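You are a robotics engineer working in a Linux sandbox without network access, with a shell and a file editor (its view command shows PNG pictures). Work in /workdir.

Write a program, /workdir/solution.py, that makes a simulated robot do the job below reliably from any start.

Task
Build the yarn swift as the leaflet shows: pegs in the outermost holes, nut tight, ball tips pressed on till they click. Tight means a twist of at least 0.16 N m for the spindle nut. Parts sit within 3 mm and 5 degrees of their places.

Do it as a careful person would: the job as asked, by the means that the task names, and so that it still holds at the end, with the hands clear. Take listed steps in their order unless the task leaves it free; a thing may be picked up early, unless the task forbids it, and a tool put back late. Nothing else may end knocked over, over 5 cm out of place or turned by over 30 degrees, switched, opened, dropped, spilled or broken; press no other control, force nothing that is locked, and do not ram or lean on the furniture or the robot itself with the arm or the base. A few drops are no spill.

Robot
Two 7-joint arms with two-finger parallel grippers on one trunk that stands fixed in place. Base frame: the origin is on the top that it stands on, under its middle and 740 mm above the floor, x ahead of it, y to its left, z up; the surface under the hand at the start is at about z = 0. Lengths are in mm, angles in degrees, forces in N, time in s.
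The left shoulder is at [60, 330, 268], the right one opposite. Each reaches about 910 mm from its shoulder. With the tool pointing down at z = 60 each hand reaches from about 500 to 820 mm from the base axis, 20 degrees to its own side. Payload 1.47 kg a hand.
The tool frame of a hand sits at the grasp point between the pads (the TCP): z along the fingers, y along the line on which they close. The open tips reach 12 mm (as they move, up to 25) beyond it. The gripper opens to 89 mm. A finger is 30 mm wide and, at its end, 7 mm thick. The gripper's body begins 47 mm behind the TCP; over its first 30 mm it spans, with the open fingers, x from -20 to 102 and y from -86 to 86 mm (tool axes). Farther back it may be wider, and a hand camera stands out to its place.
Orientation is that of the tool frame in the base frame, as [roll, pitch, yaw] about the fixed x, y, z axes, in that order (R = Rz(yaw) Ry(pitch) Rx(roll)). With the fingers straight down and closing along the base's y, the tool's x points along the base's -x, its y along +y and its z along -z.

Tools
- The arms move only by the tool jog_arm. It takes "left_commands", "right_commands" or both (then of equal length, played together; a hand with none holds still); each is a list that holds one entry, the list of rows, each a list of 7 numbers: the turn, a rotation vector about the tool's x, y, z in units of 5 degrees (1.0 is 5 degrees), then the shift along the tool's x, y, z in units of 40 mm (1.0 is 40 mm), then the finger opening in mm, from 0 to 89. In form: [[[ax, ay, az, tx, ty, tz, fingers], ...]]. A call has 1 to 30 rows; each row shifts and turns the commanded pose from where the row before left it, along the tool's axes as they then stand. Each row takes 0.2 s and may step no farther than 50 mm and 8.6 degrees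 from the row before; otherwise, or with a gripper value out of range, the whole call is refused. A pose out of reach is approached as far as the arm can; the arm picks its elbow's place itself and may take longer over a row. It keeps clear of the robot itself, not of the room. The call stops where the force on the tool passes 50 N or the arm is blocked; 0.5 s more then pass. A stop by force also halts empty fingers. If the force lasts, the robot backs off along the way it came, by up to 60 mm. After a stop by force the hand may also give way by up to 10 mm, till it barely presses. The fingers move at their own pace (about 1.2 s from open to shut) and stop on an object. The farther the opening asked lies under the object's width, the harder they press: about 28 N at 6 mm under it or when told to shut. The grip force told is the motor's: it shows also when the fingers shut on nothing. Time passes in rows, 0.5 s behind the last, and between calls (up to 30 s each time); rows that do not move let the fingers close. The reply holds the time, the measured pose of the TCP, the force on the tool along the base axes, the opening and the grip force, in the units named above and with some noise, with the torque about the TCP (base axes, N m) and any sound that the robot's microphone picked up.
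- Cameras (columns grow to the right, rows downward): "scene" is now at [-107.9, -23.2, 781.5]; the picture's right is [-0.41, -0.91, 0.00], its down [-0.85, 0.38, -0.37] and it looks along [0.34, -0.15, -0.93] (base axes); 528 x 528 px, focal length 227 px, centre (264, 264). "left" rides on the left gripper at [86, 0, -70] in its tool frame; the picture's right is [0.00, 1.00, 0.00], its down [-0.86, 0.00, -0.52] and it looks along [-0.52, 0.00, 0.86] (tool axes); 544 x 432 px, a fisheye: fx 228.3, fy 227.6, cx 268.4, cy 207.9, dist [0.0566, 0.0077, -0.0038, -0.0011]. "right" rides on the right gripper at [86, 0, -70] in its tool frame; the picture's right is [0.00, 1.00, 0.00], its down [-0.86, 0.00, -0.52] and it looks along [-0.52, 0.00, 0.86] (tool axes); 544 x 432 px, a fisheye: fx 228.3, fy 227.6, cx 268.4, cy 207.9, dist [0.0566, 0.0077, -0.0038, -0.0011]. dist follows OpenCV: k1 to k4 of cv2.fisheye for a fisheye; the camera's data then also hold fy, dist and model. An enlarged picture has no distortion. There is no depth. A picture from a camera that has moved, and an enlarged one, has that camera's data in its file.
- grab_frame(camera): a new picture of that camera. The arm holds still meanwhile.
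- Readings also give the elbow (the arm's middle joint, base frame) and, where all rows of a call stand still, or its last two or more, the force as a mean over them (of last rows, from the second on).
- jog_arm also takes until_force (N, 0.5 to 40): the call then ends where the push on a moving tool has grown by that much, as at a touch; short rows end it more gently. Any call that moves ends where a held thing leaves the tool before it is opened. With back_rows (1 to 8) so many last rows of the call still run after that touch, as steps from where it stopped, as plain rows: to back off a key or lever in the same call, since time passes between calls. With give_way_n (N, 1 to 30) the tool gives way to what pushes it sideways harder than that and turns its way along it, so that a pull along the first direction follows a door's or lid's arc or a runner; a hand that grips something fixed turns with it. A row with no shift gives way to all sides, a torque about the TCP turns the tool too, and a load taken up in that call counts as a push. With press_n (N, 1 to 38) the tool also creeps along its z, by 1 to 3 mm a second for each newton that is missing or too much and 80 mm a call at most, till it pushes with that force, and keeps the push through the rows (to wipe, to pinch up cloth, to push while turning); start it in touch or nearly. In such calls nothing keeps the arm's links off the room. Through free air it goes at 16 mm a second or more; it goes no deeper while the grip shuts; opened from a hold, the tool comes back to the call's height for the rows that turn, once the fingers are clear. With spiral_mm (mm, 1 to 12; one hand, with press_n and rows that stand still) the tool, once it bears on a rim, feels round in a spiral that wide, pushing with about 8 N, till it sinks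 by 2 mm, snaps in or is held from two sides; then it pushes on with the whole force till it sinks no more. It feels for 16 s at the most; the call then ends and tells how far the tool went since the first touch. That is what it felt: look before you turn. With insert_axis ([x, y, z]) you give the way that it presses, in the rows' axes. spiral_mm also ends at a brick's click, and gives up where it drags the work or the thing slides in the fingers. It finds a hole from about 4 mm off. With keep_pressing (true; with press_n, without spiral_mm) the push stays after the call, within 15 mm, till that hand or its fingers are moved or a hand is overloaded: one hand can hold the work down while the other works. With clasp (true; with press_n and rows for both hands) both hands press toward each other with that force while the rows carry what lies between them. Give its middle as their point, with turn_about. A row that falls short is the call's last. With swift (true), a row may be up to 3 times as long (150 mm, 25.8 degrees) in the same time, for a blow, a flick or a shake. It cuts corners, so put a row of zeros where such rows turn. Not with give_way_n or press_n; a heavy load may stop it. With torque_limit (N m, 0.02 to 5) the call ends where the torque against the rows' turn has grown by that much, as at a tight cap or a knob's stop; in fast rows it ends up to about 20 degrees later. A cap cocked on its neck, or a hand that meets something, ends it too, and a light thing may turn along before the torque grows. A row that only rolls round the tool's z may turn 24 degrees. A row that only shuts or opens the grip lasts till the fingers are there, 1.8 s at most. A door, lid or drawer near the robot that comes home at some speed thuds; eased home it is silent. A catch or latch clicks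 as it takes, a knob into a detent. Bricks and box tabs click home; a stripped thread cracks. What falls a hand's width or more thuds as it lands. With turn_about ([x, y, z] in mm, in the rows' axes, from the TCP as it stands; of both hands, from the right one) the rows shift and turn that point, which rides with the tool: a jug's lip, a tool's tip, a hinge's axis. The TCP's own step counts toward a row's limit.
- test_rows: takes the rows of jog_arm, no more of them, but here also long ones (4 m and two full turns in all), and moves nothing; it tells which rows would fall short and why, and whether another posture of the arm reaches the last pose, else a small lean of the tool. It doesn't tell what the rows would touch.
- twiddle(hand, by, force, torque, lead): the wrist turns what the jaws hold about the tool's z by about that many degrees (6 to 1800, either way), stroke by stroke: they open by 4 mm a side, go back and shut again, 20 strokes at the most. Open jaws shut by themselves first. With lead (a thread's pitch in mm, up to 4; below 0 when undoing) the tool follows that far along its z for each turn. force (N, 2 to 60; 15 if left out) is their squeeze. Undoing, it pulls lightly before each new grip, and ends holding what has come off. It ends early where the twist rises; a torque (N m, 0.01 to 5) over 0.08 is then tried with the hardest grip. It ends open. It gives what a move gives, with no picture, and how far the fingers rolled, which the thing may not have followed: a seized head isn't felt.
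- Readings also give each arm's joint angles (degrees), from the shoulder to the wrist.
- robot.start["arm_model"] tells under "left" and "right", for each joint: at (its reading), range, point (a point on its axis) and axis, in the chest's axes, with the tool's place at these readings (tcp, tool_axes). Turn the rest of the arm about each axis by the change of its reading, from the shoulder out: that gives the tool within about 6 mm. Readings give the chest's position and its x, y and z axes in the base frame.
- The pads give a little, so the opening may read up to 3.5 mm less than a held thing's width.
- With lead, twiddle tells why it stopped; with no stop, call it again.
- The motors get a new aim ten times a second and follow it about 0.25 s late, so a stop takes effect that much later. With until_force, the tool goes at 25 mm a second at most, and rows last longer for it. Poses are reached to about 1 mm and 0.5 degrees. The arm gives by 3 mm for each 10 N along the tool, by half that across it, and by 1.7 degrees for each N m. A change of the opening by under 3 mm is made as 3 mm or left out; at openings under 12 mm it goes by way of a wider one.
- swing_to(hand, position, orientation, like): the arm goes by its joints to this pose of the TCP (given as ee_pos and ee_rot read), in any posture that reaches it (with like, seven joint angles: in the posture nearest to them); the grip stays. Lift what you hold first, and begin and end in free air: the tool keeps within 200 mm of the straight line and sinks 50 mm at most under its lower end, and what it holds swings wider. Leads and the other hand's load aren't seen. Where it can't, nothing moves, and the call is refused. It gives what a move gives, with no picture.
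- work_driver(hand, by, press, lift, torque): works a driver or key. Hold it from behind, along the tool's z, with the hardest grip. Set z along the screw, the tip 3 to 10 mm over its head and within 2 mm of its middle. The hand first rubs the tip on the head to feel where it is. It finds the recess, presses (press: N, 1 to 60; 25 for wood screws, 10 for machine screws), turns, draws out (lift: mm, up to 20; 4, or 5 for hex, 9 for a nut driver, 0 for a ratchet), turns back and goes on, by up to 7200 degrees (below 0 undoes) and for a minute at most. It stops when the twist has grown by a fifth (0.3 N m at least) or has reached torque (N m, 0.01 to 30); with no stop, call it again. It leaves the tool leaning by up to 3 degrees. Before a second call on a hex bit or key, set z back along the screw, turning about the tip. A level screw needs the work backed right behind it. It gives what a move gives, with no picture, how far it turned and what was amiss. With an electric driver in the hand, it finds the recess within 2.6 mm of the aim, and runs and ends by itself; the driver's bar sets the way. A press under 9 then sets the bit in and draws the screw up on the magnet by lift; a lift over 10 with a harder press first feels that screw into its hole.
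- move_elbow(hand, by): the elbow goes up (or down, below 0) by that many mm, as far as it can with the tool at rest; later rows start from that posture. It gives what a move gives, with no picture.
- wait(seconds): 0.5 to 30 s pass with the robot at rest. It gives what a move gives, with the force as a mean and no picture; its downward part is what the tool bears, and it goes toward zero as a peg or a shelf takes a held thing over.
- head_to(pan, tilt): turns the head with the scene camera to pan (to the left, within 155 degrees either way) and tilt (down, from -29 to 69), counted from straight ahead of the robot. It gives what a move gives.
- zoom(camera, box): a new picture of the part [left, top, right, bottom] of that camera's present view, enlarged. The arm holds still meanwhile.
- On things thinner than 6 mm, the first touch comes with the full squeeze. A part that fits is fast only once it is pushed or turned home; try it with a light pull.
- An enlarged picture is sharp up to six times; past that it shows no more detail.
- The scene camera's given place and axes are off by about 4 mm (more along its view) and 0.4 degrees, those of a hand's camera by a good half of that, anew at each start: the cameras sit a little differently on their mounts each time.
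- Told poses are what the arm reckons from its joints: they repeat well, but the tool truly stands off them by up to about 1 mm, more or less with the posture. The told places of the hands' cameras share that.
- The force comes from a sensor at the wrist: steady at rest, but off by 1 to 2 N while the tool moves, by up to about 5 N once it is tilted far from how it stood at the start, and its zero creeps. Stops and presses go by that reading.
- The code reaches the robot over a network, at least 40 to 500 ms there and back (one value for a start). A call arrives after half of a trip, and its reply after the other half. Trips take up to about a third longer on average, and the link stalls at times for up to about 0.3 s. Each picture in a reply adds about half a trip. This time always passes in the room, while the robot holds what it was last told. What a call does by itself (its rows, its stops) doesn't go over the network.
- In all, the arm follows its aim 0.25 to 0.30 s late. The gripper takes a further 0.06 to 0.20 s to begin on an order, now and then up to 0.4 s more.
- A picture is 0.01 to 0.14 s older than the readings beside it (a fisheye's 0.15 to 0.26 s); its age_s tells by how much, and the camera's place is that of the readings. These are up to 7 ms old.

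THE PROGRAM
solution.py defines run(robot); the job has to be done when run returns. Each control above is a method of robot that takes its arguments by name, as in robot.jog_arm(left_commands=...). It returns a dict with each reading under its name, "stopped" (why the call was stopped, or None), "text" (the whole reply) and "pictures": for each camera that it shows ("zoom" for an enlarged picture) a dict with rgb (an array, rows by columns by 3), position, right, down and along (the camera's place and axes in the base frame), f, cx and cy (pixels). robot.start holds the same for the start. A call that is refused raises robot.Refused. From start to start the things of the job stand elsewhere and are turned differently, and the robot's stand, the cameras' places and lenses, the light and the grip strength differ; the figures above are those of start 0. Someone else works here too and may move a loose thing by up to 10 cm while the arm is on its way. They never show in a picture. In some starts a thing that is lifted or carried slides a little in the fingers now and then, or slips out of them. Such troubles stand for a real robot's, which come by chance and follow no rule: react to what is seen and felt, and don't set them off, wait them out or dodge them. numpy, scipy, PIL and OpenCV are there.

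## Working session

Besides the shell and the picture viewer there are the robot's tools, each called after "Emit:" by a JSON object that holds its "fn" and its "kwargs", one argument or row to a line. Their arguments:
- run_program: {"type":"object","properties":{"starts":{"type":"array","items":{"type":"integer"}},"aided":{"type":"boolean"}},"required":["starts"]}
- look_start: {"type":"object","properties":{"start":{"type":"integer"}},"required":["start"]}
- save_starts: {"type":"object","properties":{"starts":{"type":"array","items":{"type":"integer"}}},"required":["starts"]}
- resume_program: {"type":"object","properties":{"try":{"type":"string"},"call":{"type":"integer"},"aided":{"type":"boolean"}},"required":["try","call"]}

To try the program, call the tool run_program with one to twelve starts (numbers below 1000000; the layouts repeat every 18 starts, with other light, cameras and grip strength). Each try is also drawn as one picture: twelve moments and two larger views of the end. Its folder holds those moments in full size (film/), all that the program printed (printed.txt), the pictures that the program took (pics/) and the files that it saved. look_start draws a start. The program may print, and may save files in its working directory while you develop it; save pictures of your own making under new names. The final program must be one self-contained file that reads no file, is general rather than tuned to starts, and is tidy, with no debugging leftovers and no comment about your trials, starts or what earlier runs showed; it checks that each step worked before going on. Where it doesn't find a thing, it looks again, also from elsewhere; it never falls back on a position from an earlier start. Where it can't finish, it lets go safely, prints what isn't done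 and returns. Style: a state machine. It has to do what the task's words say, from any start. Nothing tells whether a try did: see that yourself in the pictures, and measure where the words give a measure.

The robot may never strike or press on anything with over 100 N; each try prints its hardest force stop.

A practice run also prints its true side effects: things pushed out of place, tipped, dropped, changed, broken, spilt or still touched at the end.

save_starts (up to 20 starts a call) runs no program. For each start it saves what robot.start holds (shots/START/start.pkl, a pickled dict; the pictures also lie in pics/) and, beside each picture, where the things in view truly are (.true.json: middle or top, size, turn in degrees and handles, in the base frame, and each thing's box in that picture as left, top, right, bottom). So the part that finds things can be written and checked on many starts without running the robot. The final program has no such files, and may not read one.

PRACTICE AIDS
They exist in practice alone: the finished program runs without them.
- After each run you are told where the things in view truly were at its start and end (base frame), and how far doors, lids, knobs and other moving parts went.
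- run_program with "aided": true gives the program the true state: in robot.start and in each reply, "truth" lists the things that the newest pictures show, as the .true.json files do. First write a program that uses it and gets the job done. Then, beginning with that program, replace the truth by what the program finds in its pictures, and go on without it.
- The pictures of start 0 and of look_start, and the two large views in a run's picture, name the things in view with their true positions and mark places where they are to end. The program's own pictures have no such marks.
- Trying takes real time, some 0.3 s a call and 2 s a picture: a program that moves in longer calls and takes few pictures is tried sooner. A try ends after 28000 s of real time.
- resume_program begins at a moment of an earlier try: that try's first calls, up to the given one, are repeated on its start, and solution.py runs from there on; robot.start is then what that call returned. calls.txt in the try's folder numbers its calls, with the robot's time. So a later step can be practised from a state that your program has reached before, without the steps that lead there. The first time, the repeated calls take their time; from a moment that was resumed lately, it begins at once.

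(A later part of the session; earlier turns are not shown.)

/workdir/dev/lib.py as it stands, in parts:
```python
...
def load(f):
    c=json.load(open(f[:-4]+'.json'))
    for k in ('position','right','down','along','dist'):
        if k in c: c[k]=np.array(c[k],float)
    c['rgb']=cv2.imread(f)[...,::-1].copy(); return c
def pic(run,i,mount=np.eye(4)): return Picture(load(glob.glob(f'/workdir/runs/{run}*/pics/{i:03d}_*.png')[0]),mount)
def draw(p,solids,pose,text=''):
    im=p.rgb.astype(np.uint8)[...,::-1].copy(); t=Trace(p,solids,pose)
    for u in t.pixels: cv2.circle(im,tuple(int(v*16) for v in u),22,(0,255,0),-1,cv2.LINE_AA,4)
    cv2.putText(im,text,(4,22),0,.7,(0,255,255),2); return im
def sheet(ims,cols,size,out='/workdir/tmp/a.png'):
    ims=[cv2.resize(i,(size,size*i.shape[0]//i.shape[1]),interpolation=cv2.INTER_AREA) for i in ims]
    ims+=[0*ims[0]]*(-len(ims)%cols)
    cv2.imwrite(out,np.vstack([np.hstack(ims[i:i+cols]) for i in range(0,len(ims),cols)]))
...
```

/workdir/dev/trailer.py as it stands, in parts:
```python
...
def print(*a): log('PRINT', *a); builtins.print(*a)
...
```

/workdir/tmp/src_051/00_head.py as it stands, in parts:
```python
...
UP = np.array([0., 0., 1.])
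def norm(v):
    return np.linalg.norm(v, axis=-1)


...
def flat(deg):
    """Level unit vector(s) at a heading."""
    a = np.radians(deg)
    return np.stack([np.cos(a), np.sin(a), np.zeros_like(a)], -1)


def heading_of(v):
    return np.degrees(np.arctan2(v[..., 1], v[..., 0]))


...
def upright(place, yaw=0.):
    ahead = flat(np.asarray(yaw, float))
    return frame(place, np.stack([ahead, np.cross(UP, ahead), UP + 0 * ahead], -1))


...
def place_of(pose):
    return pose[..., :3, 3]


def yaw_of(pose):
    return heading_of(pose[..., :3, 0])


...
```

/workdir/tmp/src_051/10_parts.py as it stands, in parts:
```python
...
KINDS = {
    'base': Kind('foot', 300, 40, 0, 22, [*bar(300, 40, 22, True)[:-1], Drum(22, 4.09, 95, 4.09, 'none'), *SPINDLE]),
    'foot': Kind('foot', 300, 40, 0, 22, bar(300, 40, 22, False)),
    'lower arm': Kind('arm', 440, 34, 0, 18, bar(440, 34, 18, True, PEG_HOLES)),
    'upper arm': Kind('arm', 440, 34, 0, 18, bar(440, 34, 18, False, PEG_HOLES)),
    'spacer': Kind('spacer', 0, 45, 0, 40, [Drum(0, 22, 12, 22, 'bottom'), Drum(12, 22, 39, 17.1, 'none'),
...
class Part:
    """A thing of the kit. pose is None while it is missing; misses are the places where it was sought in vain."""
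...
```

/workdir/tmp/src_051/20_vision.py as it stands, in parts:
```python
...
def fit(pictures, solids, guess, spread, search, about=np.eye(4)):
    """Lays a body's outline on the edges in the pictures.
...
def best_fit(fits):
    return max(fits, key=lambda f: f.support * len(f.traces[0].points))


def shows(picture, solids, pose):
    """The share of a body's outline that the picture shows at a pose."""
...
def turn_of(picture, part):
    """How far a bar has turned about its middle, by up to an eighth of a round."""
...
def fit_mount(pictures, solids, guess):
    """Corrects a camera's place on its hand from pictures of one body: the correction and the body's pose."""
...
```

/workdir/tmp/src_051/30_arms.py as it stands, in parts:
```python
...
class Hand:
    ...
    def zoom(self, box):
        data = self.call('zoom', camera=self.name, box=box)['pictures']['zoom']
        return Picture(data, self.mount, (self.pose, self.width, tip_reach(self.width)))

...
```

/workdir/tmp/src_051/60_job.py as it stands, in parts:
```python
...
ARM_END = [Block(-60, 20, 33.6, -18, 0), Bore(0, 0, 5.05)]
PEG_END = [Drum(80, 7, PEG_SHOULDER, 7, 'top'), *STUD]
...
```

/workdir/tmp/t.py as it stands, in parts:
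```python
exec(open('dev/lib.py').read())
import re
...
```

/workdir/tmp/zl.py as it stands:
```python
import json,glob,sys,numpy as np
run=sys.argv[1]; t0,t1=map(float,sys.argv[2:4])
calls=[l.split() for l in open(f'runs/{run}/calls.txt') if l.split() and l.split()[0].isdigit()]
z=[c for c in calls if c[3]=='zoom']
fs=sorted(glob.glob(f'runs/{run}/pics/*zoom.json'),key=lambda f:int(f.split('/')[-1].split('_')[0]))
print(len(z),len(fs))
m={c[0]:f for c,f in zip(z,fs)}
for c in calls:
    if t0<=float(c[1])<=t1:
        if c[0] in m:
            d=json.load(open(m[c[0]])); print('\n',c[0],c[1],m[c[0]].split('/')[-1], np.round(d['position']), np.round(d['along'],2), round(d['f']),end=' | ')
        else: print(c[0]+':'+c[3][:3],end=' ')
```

View /workdir/runs/053_start137/film.png

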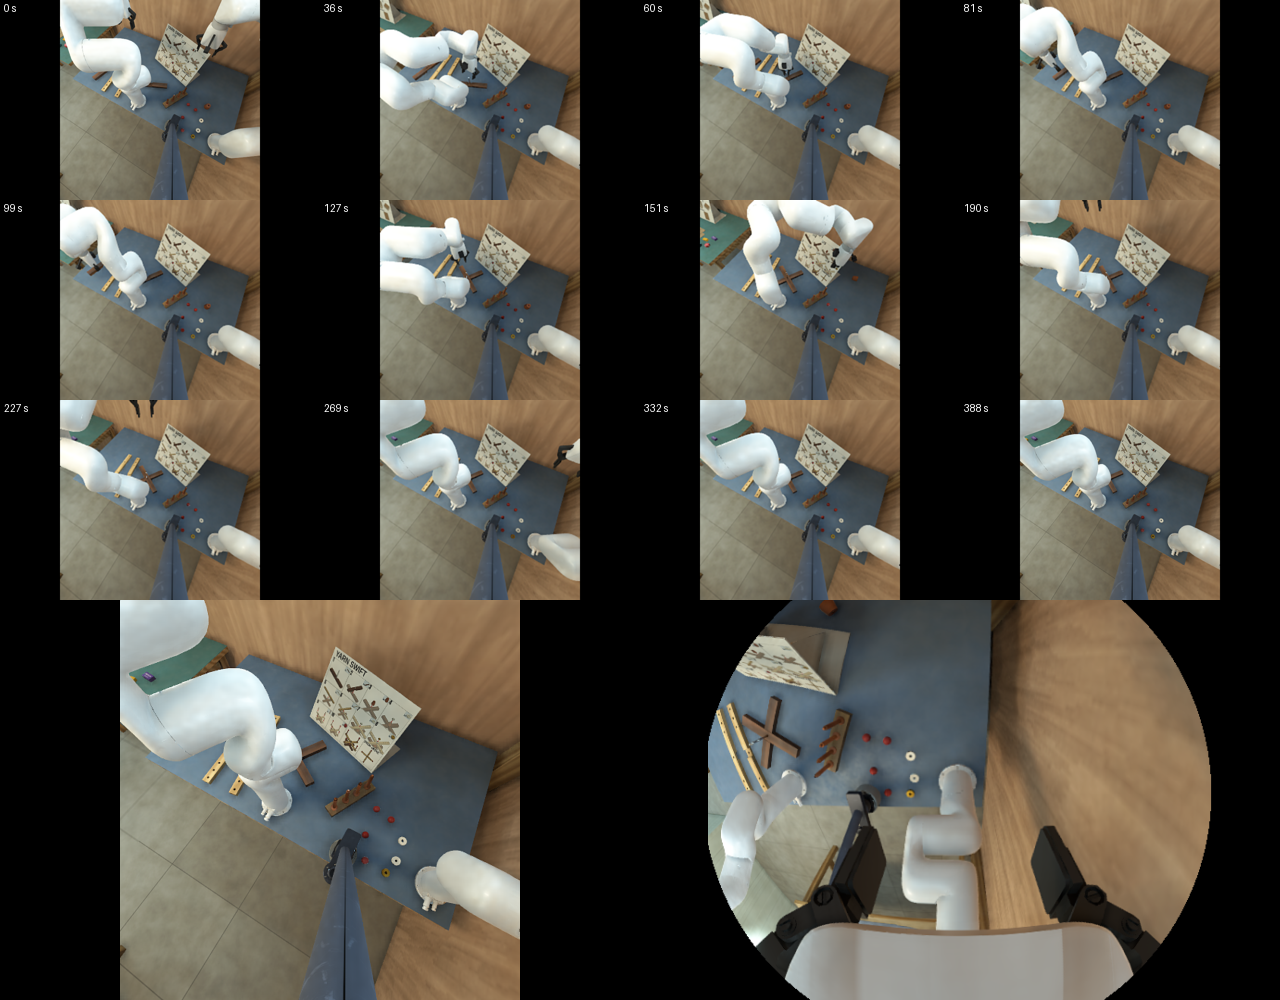

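View /workdir/runs/053_start145/film.png

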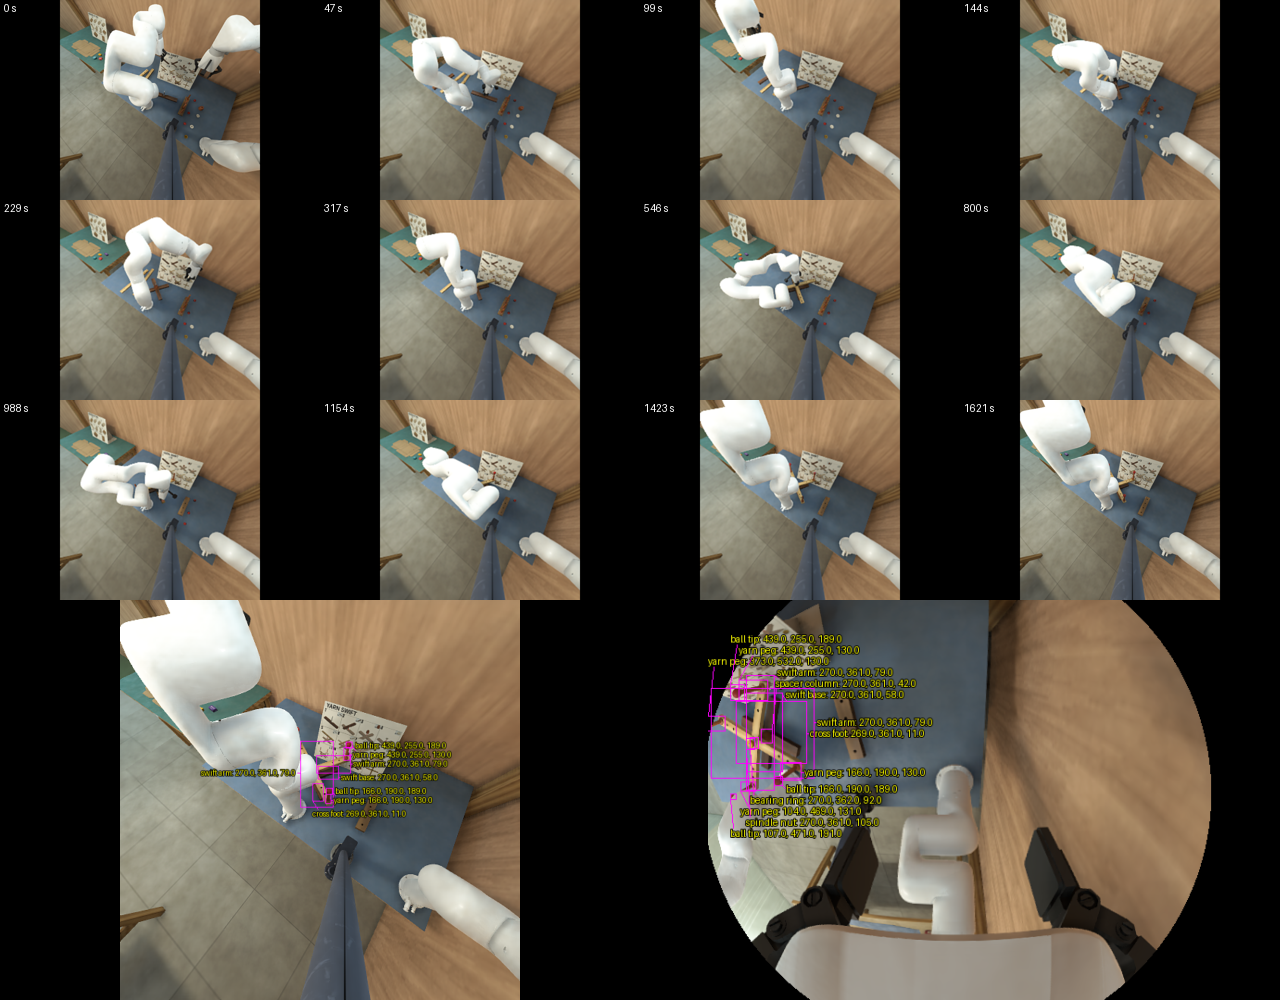

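```bash
cd /workdir; python3 tmp/zl.py 053_start145 700 1700 | sed 's/\([0-9]*\):jog/j/g; s/\([0-9]*\):swi/S/g' | cut -c1-170
```

```text
125 125
j j j j j j j 
 322 708.1 367_zoom.json [376.  12. 163.] [-0.51 -0.06 -0.86] 439 | j j S S 
 327 716.5 372_zoom.json [482. 314. 287.] [-0.3  -0.42 -0.85] 442 | 
 328 717.1 373_zoom.json [482. 314. 287.] [-0.3  -0.42 -0.85] 1666 | j j j j j j j j j j j j j j j 
 344 740.4 390_zoom.json [483. 314. 231.] [-0.32 -0.43 -0.84] 443 | j j j j j j j j j j j j j j j j j j j j j j j 
 368 774.8 415_zoom.json [481. 312. 308.] [-0.31 -0.41 -0.86] 986 | S S j 
 372 779.8 419_zoom.json [445. -35. 210.] [-0.66  0.29 -0.69] 717 | j j j j j j 
 379 790.0 426_zoom.json [444. -35. 140.] [-0.66  0.29 -0.69] 463 | j j S S 
 384 800.3 432_zoom.json [ 92. 586. 266.] [ 0.11 -0.71 -0.69] 463 | 
 385 800.7 433_zoom.json [ 92. 586. 266.] [ 0.11 -0.71 -0.69] 1591 | j j j j j j j j j j j j j j j j j j j j 
 406 829.7 454_zoom.json [ 89. 586. 209.] [ 0.11 -0.72 -0.68] 464 | j j j j j j j j j j j j j j j j j j j j j j 
 429 862.8 478_zoom.json [ 90. 573. 297.] [ 0.09 -0.6  -0.8 ] 971 | S S S j 
 434 871.2 483_zoom.json [320. -16. 232.] [-0.51  0.08 -0.86] 770 | j j j j j j j j j j 
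 445 885.5 494_zoom.json [321. -16. 162.] [-0.51  0.08 -0.86] 438 | j j S S 
 450 895.0 500_zoom.json [396. 608. 287.] [-0.05 -0.51 -0.86] 438 | 
 451 895.5 501_zoom.json [396. 608. 287.] [-0.05 -0.51 -0.86] 1666 | j j j j j j j j j j j j j j j j j 
 469 922.1 519_zoom.json [389. 615. 231.] [-0.05 -0.52 -0.85] 438 | j j j j j j j j j j j j j j j j j j j j j j 
 492 955.6 543_zoom.json [389. 616. 307.] [-0.05 -0.51 -0.86] 984 | S S j 
 496 961.4 547_zoom.json [168. -93. 231.] [ 0.08  0.51 -0.86] 769 | j j j j j j 
 503 971.3 554_zoom.json [169. -93. 162.] [ 0.08  0.51 -0.86] 437 | j j S 
 507 978.2 558_zoom.json [178. 111. 288.] [-0.11  0.51 -0.86] 438 | 
 508 978.7 559_zoom.json [178. 111. 288.] [-0.11  0.51 -0.86] 1666 | j j j j j j j j j j j j j j j j j j j 
 528 1006.5 580_zoom.json [175. 111. 231.] [-0.11  0.51 -0.85] 438 | j j j j j j j j j j j j j j j j j j j j 
 549 1038.2 601_zoom.json [175. 111. 307.] [-0.11  0.51 -0.86] 985 | S j 
 552 1042.8 605_zoom.json [ 224. -158.  165.] [-0.    0.52 -0.85] 1376 | j j j j j j j j j j 
 563 1057.0 616_zoom.json [ 225. -160.   96.] [-0.    0.52 -0.85] 798 | j j S 
 567 1064.8 620_zoom.json [507. 206. 334.] [-0.43  0.28 -0.86] 798 | 
 568 1065.3 621_zoom.json [507. 206. 334.] [-0.43  0.28 -0.86] 1694 | j j j j j j j j j j j j j j j 
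 584 1088.8 637_zoom.json [506. 201. 279.] [-0.43  0.29 -0.85] 799 | j j j j j j j j j j j j j j j j j j j 
 604 1118.1 658_zoom.json [506. 202. 321.] [-0.43  0.29 -0.85] 948 | S S j 
 608 1123.7 662_zoom.json [ 183. -162.  149.] [-0.49  0.48 -0.73] 1329 | j j j j j j j j 
 617 1135.7 671_zoom.json [ 182. -165.   79.] [-0.49  0.48 -0.73] 825 | j j S S S 
 623 1148.5 677_zoom.json [ 63. 569. 317.] [ 0.28 -0.62 -0.73] 824 | 
 624 1148.9 678_zoom.json [ 63. 569. 317.] [ 0.28 -0.62 -0.73] 1683 | j j j j j j j j j j j j j j j j j j 
 643 1174.8 698_zoom.json [ 65. 574. 260.] [ 0.28 -0.62 -0.73] 825 | j j j j j j j j j j j j j j j j j j j 
 663 1204.2 718_zoom.json [ 68. 565. 312.] [ 0.25 -0.55 -0.8 ] 952 | S S S j 
 668 1213.8 723_zoom.json [ 430. -140.  166.] [-0.26  0.44 -0.86] 1376 | j j j j j j 
 675 1223.8 731_zoom.json [ 429. -140.   96.] [-0.26  0.45 -0.86] 797 | j j S S 
 680 1232.8 736_zoom.json [469. 551. 333.] [-0.49 -0.18 -0.85] 796 | 
 681 1233.3 737_zoom.json [469. 551. 333.] [-0.49 -0.18 -0.85] 1694 | j j j j j j j j j j j j j j j j j j j j 
 702 1264.6 758_zoom.json [455. 562. 275.] [-0.49 -0.18 -0.86] 811 | j j j j j j j j j j j j j j j j j j j j j j j 
 726 1298.5 783_zoom.json [455. 562. 320.] [-0.49 -0.18 -0.85] 946 | j 
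 728 1300.7 785_zoom.json [457. 510. 320.] [-0.5   0.13 -0.85] 946 | j j S 
 732 1305.1 789_zoom.json [395. 532. 500.] [-0.52 -0.   -0.86] 290 | j S 
 735 1310.2 792_zoom.json [315. 435. 269.] [-0.27 -0.44 -0.86] 290 | S S j 
 739 1318.0 796_zoom.json [289. 651. 150.] [ 0.34 -0.6  -0.73] 922 | j S S 
 743 1330.8 800_zoom.json [321. 431. 270.] [-0.31 -0.42 -0.85] 290 | S S j 
 747 1337.2 804_zoom.json [185.  -8. 149.] [-0.68 -0.   -0.73] 1329 | j j j j j j j j j j 
 758 1351.5 816_zoom.json [186. -10.  79.] [-0.68 -0.   -0.73] 826 | j j S S 
 763 1361.8 821_zoom.json [377. 623. 317.] [ 0.07 -0.68 -0.73] 826 | 
 764 1362.2 822_zoom.json [377. 623. 317.] [ 0.07 -0.68 -0.73] 1680 | j j j j j j j j j j j j j j j j 
 781 1386.6 839_zoom.json [378. 624. 261.] [ 0.07 -0.68 -0.73] 826 | j j j j j j j j j j j j j j j j j j j j j j 
 804 1420.3 862_zoom.json [380. 606. 321.] [ 0.05 -0.52 -0.85] 950 | S S S j 
 809 1428.4 868_zoom.json [427. 559. 166.] [-0.52  0.02 -0.85] 952 | j j j j j j j j S S j j j j j S S j 
 828 1471.8 887_zoom.json [251. 169. 205.] [ 0.26  0.44 -0.86] 971 | j j j j j j j j S S j j j j j S j 
 846 1511.0 906_zoom.json [313. 128. 168.] [-0.25  0.46 -0.85] 971 | j j j j j j j j 
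 855 1529.6 915_zoom.json [312. 128.  95.] [-0.25  0.46 -0.85] 797 | j j S S 
 860 1537.6 920_zoom.json [164. 118. 333.] [-0.08  0.51 -0.86] 797 | 
 861 1538.0 921_zoom.json [164. 118. 333.] [-0.08  0.51 -0.86] 1694 | j j j j j j j j j j j j 
 874 1557.2 934_zoom.json [162. 117. 278.] [-0.08  0.51 -0.86] 798 | j j j j j j j j j j j j j j j j 
 891 1583.8 952_zoom.json [161. 116. 321.] [-0.08  0.51 -0.85] 948 | j S S 
 895 1589.4 956_zoom.json [321. 431. 270.] [-0.31 -0.42 -0.85] 290 | S j j j j j j j j S 
 906 1617.3 967_zoom.json [314. 435. 270.] [-0.26 -0.44 -0.86] 290 | S 
```

```bash
cd /workdir; python3 - <<'E'
exec(open('dev/lib.py').read())
ims=[]
for i in (433,454,478,415,678,698,718,658,737,758,783,789):
    im=cv2.imread(f'runs/053_start145/pics/{i}_zoom.png'); im=cv2.resize(im,(400,400)); cv2.putText(im,str(i),(4,22),0,.7,(0,255,255),2); ims.append(im)
sheet(ims,4,380)
r='053_start145'
ids=[int(f.split('/')[-1][:3]) for f in sorted(glob.glob(f'runs/{r}/pics/*zoom.json'))]
for i in ids[:14]: d=json.load(open(f'runs/{r}/pics/{i:03d}_zoom.json')); print(i,np.round(d['position']),round(d['f']))
E
```

```text
4 [ 396. -168.  500.] 336
5 [ 396. -168.  500.] 290
9 [395. 280. 500.] 330
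10 [395. 280. 500.] 290
12 [395. 731. 500.] 330
13 [395. 730. 500.] 290
19 [316. 156. 201.] 628
41 [255. 279. 240.] 1016
44 [356. 377. 240.] 1017
46 [230. 438. 240.] 1016
49 [274. 378. 229.] 708
54 [-24. 775. 167.] 752
62 [396. 764. 500.] 290
66 [340. 313. 270.] 1691
```

View /workdir/tmp/a.png

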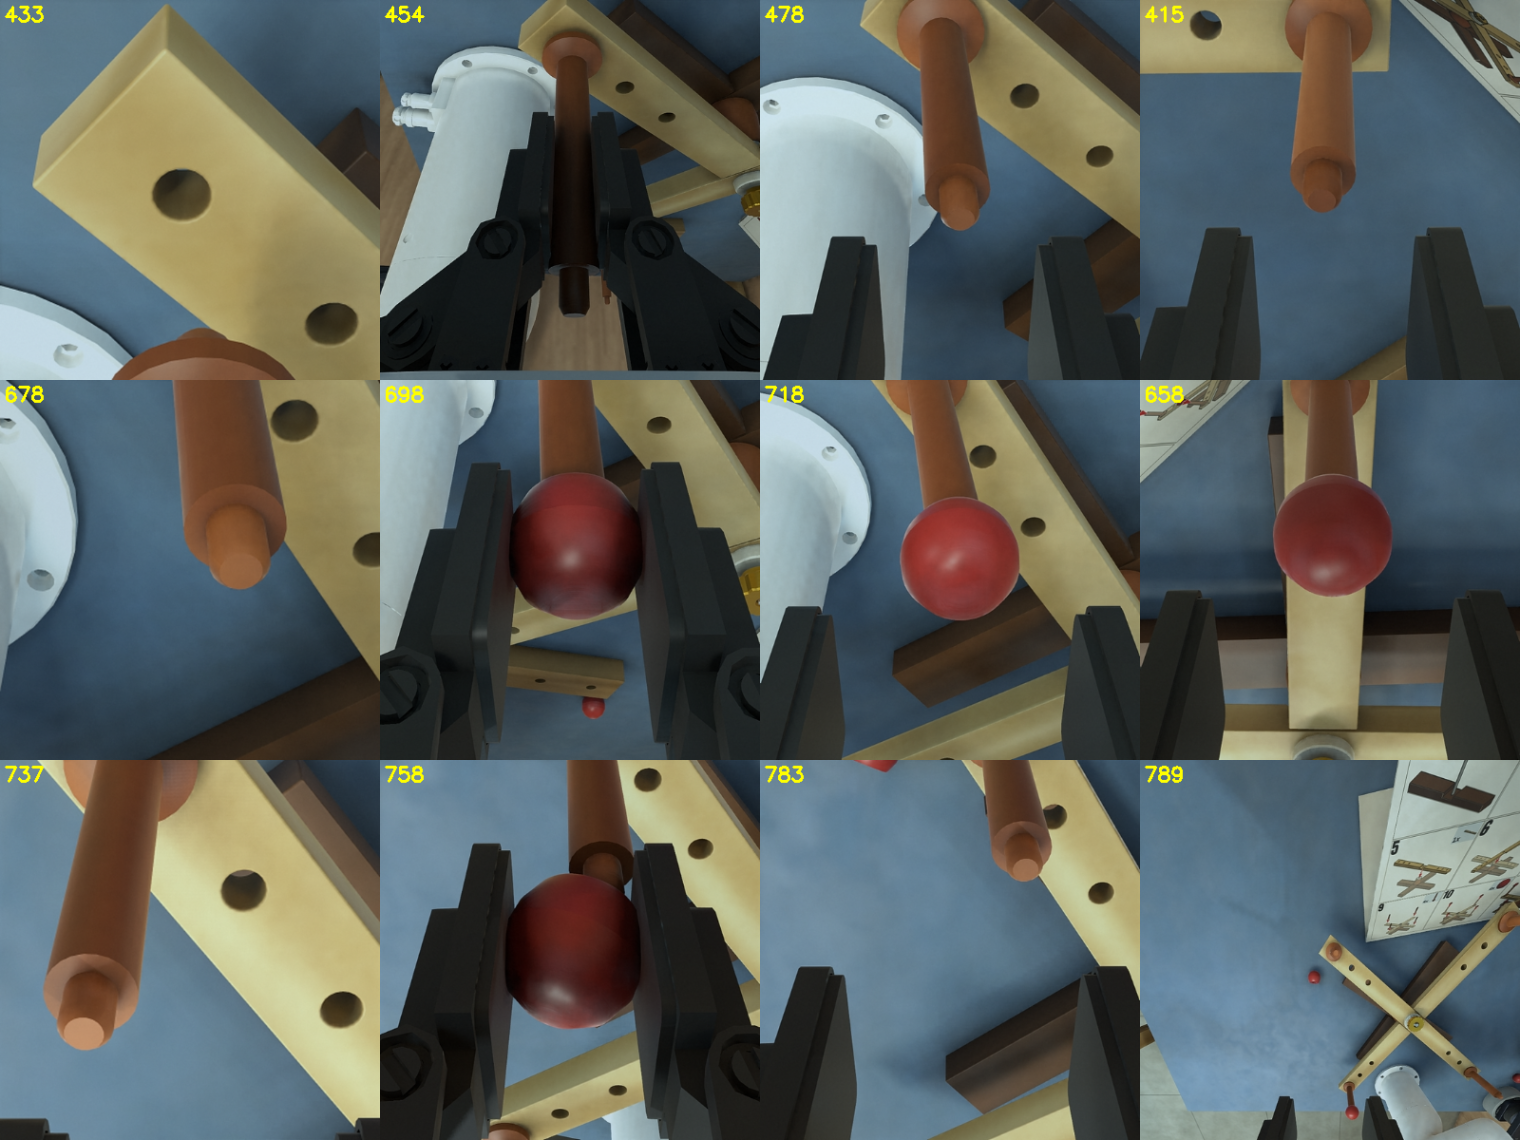

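```bash
cd /workdir; cat > tmp/t145.py <<'E'
exec(open('dev/lib.py').read())
r='053_start145'
ps=[pic(r,i) for i in (41,44,46,49)]
best=None
for yaw in (-46,-42,-38,-34,-30):
    try:
        m,p=fit_mount(ps,KINDS['base'].solids,upright((271,362,0),yaw)); s=np.mean([shows(q,KINDS['base'].solids,p) for q in ps])
        if best is None or s>best[0]: best=(s,m,p)
    except Trouble: pass
s,M,B=best; print(s,place_of(M),place_of(B),yaw_of(B)); pickle.dump((M,B),open('tmp/m145.pkl','wb'))
hub=np.array([270.,361,0]); ims=[]
def loc(i,sol,az,z,reach=15):
    P=pic(r,i,M); f=best_fit(fit([P],sol,upright(hub+flat(a)*200+UP*z,a),(5,5,0,0,0,2*(sol is ARM_END)),(reach,reach,0)) for a in az+np.arange(-8,9,2.))
    d=place_of(f.pose)-hub; print(i,'sup %.2f'%f.support,place_of(f.pose),'r %.1f az %.1f'%(norm(d[:2]),heading_of(d))); ims.append(draw(P,sol,f.pose,str(i)))
def arm(i,az,name='lower arm'):
    P=pic(r,i,M); t=turn_of(P,Part(name,upright(hub+UP*70,az))); print(i,'   arm az %.1f'%(az+t)); ims.append(draw(P,KINDS[name].solids,upright(hub+UP*70,az+t),str(i)))
ball=KINDS['ball'].solids
loc(433,ARM_END,145,88); loc(478,PEG_END,145,88); arm(478,145)
loc(621,PEG_END,-35,88); loc(658,ball,-35,177.5)
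loc(678,PEG_END,145,88); arm(678,145); loc(718,ball,145,177.5); arm(718,145)
loc(737,PEG_END,58,88); arm(737,58); arm(758,58); arm(783,58)
for i in (789,792,800,956,967): arm(i,58,'upper arm')
sheet(ims,6,260)
E
python3 tmp/t145.py
```

```text
0.9493098385763149 [-0.93 -1.03  6.72] [271.55 362.86   0.03] -35.85252082953874
433 sup 0.97 [105.64 479.39  88.  ] r 202.6 az 144.2
478 sup 0.74 [106.37 476.53  88.  ] r 200.3 az 144.8
478    arm az 147.2
621 sup 0.94 [434.47 248.29  88.  ] r 199.4 az -34.4
658 sup 0.98 [434.17 249.4  177.5 ] r 198.5 az -34.2
678 sup 0.76 [108.03 480.17  88.  ] r 201.1 az 143.7
678    arm az 145.3
718 sup 0.85 [112.29 473.54 177.5 ] r 193.7 az 144.5
718    arm az 147.6
737 sup 0.94 [374.11 532.01  88.  ] r 200.2 az 58.7
737    arm az 57.4
758    arm az 56.4
783    arm az 52.7
789    arm az 53.5
792    arm az 53.5
800    arm az 53.7
956    arm az 53.1
967    arm az 59.1
```

View /workdir/tmp/a.png

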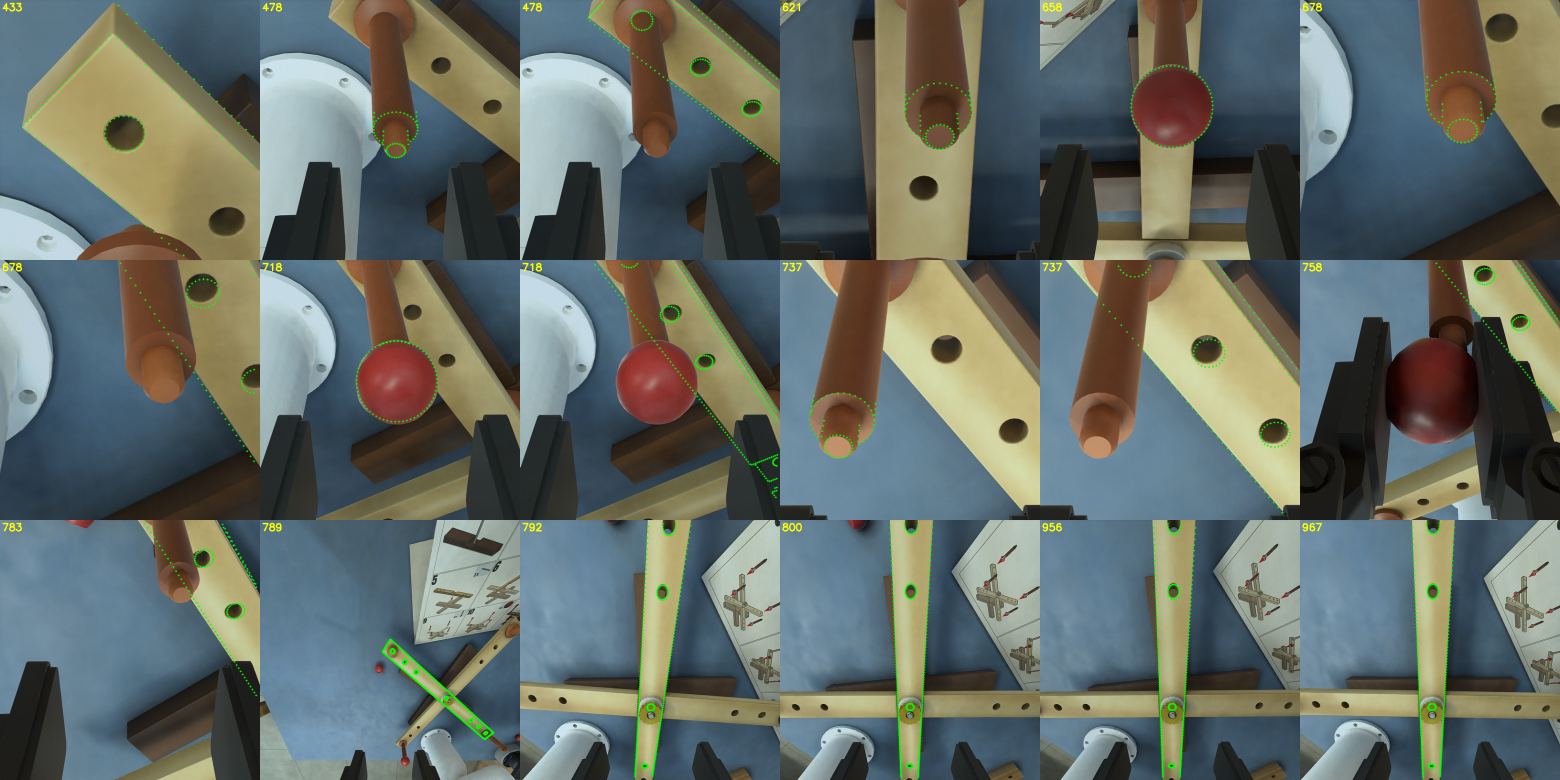

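```bash
cd /workdir; cat > solution.py <<'E'
def run(robot):
    print(robot.start['text'][:700])
    for cam in ('left', 'right'):
        r = robot.grab_frame(camera=cam)
        t = r.get('truth')
        for x in (t if isinstance(t, list) else [t]):
            if any(k in str(x) for k in ('peg', 'ball', 'swift arm')): print(cam, str(x)[:400])
E
python3 tmp/zl.py 053_start143 200 620 | sed 's/\([0-9]*\):jog/j/g; s/\([0-9]*\):swi/S/g' | cut -c1-150
```

```text
149 149
j j j j j j 
 126 212.6 152_zoom.json [386. 182. 235.] [-0.5   0.12 -0.86] 1558 | 
 127 213.1 153_zoom.json [386. 182. 235.] [-0.5   0.12 -0.86] 1222 | S S j 
 131 218.4 157_zoom.json [344. 593. 166.] [-0.51 -0.05 -0.86] 718 | S j 
 134 221.4 161_zoom.json [343. 494. 166.] [-0.51 -0.1  -0.86] 765 | j j j j j j 
 141 230.7 168_zoom.json [344. 494.  97.] [-0.5  -0.1  -0.86] 807 | 
 142 230.9 169_zoom.json [344. 494.  97.] [-0.5  -0.1  -0.86] 290 | j j S S 
 147 239.4 175_zoom.json [387.  69. 241.] [-0.28  0.44 -0.85] 807 | 
 148 239.6 176_zoom.json [387.  69. 241.] [-0.28  0.44 -0.85] 290 | j j S 
 152 242.7 180_zoom.json [387.  69. 241.] [-0.28  0.44 -0.85] 807 | 
 153 242.8 181_zoom.json [387.  69. 241.] [-0.28  0.44 -0.85] 290 | j j S S j j j j j j S 
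 165 261.4 194_zoom.json [377. 247. 270.] [-0.44 -0.27 -0.86] 1691 | 
 166 261.8 195_zoom.json [378. 247. 270.] [-0.44 -0.28 -0.85] 290 | S j 
 169 266.4 199_zoom.json [344. 495. 166.] [-0.51 -0.11 -0.85] 765 | j j j j j j 
 176 275.7 207_zoom.json [343. 495.  96.] [-0.51 -0.11 -0.85] 804 | 
 177 275.9 208_zoom.json [343. 495.  96.] [-0.51 -0.11 -0.85] 290 | j j S S 
 182 283.8 213_zoom.json [388.  68. 242.] [-0.27  0.44 -0.86] 788 | 
 183 283.9 214_zoom.json [388.  69. 242.] [-0.27  0.44 -0.86] 290 | j j S 
 187 287.0 218_zoom.json [388.  69. 242.] [-0.27  0.44 -0.86] 788 | 
 188 287.2 219_zoom.json [388.  69. 242.] [-0.27  0.44 -0.86] 290 | j j S S j j j j j j S 
 200 304.4 232_zoom.json [377. 247. 270.] [-0.44 -0.27 -0.86] 1691 | 
 201 304.9 233_zoom.json [378. 247. 270.] [-0.44 -0.28 -0.86] 290 | S j 
 204 309.4 237_zoom.json [343. 496. 166.] [-0.51 -0.11 -0.85] 765 | j j j j j j 
 211 318.6 244_zoom.json [341. 497.  97.] [-0.51 -0.11 -0.85] 807 | 
 212 318.8 245_zoom.json [341. 497.  97.] [-0.51 -0.11 -0.85] 290 | j j S S 
 217 326.5 251_zoom.json [388.  69. 241.] [-0.27  0.44 -0.86] 811 | 
 218 326.7 252_zoom.json [388.  69. 241.] [-0.27  0.44 -0.86] 290 | j j j j j j j j j j j j j j j j j j j j S 
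 240 375.9 276_zoom.json [387.  69. 242.] [-0.27  0.44 -0.86] 791 | 
 241 376.1 277_zoom.json [387.  69. 242.] [-0.27  0.44 -0.86] 290 | j j S S j j j j j j S 
 253 394.4 290_zoom.json [377. 247. 270.] [-0.44 -0.28 -0.86] 1691 | 
 254 394.8 291_zoom.json [377. 247. 270.] [-0.44 -0.28 -0.85] 290 | S j 
 257 399.4 294_zoom.json [342. 496. 166.] [-0.5  -0.11 -0.86] 765 | j j j j j j 
 264 408.7 302_zoom.json [340. 496.  96.] [-0.5  -0.11 -0.86] 788 | 
 265 408.9 303_zoom.json [340. 496.  96.] [-0.5  -0.11 -0.86] 290 | j j S S 
 270 416.7 308_zoom.json [385.  69. 241.] [-0.27  0.45 -0.85] 788 | 
 271 416.9 309_zoom.json [385.  69. 241.] [-0.27  0.45 -0.85] 290 | j j j j j j j j j j j j j j j j j j j j j j j j S 
 297 470.8 337_zoom.json [385.  69. 241.] [-0.27  0.44 -0.86] 824 | 
 298 471.0 338_zoom.json [385.  69. 241.] [-0.27  0.44 -0.86] 290 | j j S S j j j j j j S 
 310 490.9 351_zoom.json [377. 247. 270.] [-0.44 -0.27 -0.86] 1691 | 
 311 491.4 352_zoom.json [377. 248. 269.] [-0.44 -0.27 -0.86] 290 | S j 
 314 496.9 355_zoom.json [340. 497. 167.] [-0.51 -0.11 -0.85] 766 | j j j j j j 
 321 506.0 363_zoom.json [339. 498.  97.] [-0.51 -0.12 -0.85] 804 | 
 322 506.2 364_zoom.json [339. 498.  97.] [-0.51 -0.12 -0.85] 290 | j j S S 
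 327 514.2 369_zoom.json [380.  67. 241.] [-0.26  0.45 -0.85] 791 | 
 328 514.4 370_zoom.json [381.  67. 241.] [-0.26  0.45 -0.85] 290 | j j j j j j j j j j j j j j j j j 
 346 549.6 389_zoom.json [381.  68. 235.] [-0.25  0.45 -0.86] 1509 | 
 347 550.0 390_zoom.json [381.  67. 235.] [-0.25  0.45 -0.86] 877 | S S j 
 351 555.8 394_zoom.json [348. 594. 166.] [-0.51 -0.06 -0.86] 718 | j j j j j j j j 
 360 567.0 404_zoom.json [347. 594.  97.] [-0.51 -0.06 -0.86] 740 | 
 361 567.1 405_zoom.json [347. 594.  97.] [-0.51 -0.06 -0.86] 290 | j j S S S 
 367 579.8 411_zoom.json [416. 267. 241.] [-0.45 -0.25 -0.86] 754 | 
 368 579.9 412_zoom.json [416. 267. 241.] [-0.45 -0.25 -0.86] 290 | j j j j j j j 
 376 593.1 420_zoom.json [416. 268. 237.] [-0.44 -0.25 -0.87] 1582 | 
 377 593.5 421_zoom.json [416. 268. 236.] [-0.44 -0.25 -0.87] 816 | S S S S j 
 383 604.6 428_zoom.json [ 245. -187.  112.] [-0.78 -0.45 -0.43] 1032 | j j j j j j j j S 
```

Emit:
{"fn": "resume_program", "kwargs": {
  "try": "053_start145",
  "call": 624,
  "aided": true
}}

```text
start 145: the program ran to its end; ended at 1150 s after 2 calls; force stops 0; side effects: sw ball1 is still touched; picture: runs/054_start145/film.png
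truly, at the start (base frame, mm): 
truly, at the end (base frame, mm): swift base middle [270.0, 362.0, 58.0], turned -31.0 degrees; cross foot middle [270.0, 362.0, 11.0], turned -121.0 degrees; spacer column middle [270.0, 362.0, 42.0], turned 17.0 degrees; bearing ring middle [269.0, 363.0, 92.0], turned -124.0 degrees; swift arm middle [269.0, 363.0, 79.0], turned -34.0 degrees; swift arm middle [269.0, 363.0, 79.0], turned 56.0 degrees; yarn peg middle [157.0, 198.0, 130.0], turned -64.0 degrees; yarn peg middle [380.0, 529.0, 130.0], turned 9.0 degrees; yarn peg middle [434.0, 250.0, 130.0], turned -35.0 degrees; yarn peg middle [106.0, 479.0, 132.0], turned 38.0 degrees; spindle nut middle [270.0, 362.0, 105.0], turned -116.0 degrees; ball tip middle [83.0, -10.0, 12.0], turned 14.0 degrees; ball tip middle [106.0, 475.0, 249.0], turned 175.0 degrees; ball tip middle [434.0, 250.0, 189.0], turned 40.0 degrees; ball tip middle [386.0, -66.0, 12.0], turned 5.0 degrees
': [157.0, 198.0, 130.0], 'size': [28.0, 28.0, 116.0], 'yaw': -64.0, 'tilt': 0, 'foot_top_z': [72.0, 188.0]}
left {'name': 'yarn peg', 'centre': [380.0, 529.0, 130.0], 'size': [28.0, 28.0, 116.0], 'yaw': 9.0, 'tilt': 3, 'foot_top_z': [72.0, 189.0]}
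left {'name': 'yarn peg', 'centre': [434.0, 250.0, 130.0], 'size': [28.0, 28.0, 116.0], 'yaw': -35.0, 'tilt': 0, 'foot_top_z': [72.0, 188.0]}
left {'name': 'yarn peg', 'centre': [106.0, 479.0, 132.0], 'size': [28.0, 28.0, 116.0], 'yaw': 38.0, 'tilt': 4, 'foot_top_z': [73.0, 191.0]}
left {'name': 'ball tip', 'centre': [83.0, -10.0, 12.0], 'size': [27.0, 27.0, 23.0], 'yaw': 14.0, 'tilt': 0, 'foot_top_z': [0.0, 23.0]}
left {'name': 'ball tip', 'centre': [106.0, 475.0, 249.0], 'size': [27.0, 27.0, 23.0], 'yaw': 175.0, 'tilt': 0, 'foot_top_z': [238.0, 261.0]}
left {'name': 'ball tip', 'centre': [434.0, 250.0, 189.0], 'size': [27.0, 27.0, 23.0], 'yaw': 40.0, 'tilt': 0, 'foot_top_z': [178.0, 201.0]}
left {'name': 'ball tip', 'centre': [386.0, -66.0, 12.0], 'size': [27.0, 27.0, 23.0], 'yaw': 5.0, 'tilt': 0, 'foot_top_z': [0.0, 23.0]}
right {'name': 'swift arm', 'centre': [269.0, 363.0, 79.0], 'size': [440.0, 34.0, 18.0], 'yaw': -34.0, 'tilt': 0, 'foot_top_z': [70.0, 88.0]}
right {'name': 'swift arm', 'centre': [269.0, 363.0, 79.0], 'size': [440.0, 34.0, 18.0], 'yaw': 56.0, 'tilt': 180, 'foot_top_z': [70.0, 88.0]}
right {'name': 'yarn peg', 'centre': [157.0, 198.0, 130.0], 'size': [28.0, 28.0, 116.0], 'yaw': -64.0, 'tilt': 0, 'foot_top_z': [72.0, 188.0]}
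right {'name': 'yarn peg', 'centre': [380.0, 529.0, 130.0], 'size': [28.0, 28.0, 116.0], 'yaw': 9.0, 'tilt': 3, 'foot_top_z': [72.0, 189.0]}
right {'name': 'yarn peg', 'centre': [434.0, 250.0, 130.0], 'size': [28.0, 28.0, 116.0], 'yaw': -35.0, 'tilt': 0, 'foot_top_z': [72.0, 188.0]}
right {'name': 'yarn peg', 'centre': [106.0, 479.0, 132.0], 'size': [28.0, 28.0, 116.0], 'yaw': 38.0, 'tilt': 4, 'foot_top_z': [73.0, 191.0]}
right {'name': 'ball tip', 'centre': [83.0, -10.0, 12.0], 'size': [27.0, 27.0, 23.0], 'yaw': 14.0, 'tilt': 0, 'foot_top_z': [0.0, 23.0]}
right {'name': 'ball tip', 'centre': [106.0, 475.0, 249.0], 'size': [27.0, 27.0, 23.0], 'yaw': 175.0, 'tilt': 0, 'foot_top_z': [238.0, 261.0]}
right {'name': 'ball tip', 'centre': [434.0, 250.0, 189.0], 'size': [27.0, 27.0, 23.0], 'yaw': 40.0, 'tilt': 0, 'foot_top_z': [178.0, 201.0]}
right {'name': 'ball tip', 'centre': [386.0, -66.0, 12.0], 'size': [27.0, 27.0, 23.0], 'yaw': 5.0, 'tilt': 0, 'foot_top_z': [0.0, 23.0]}
```

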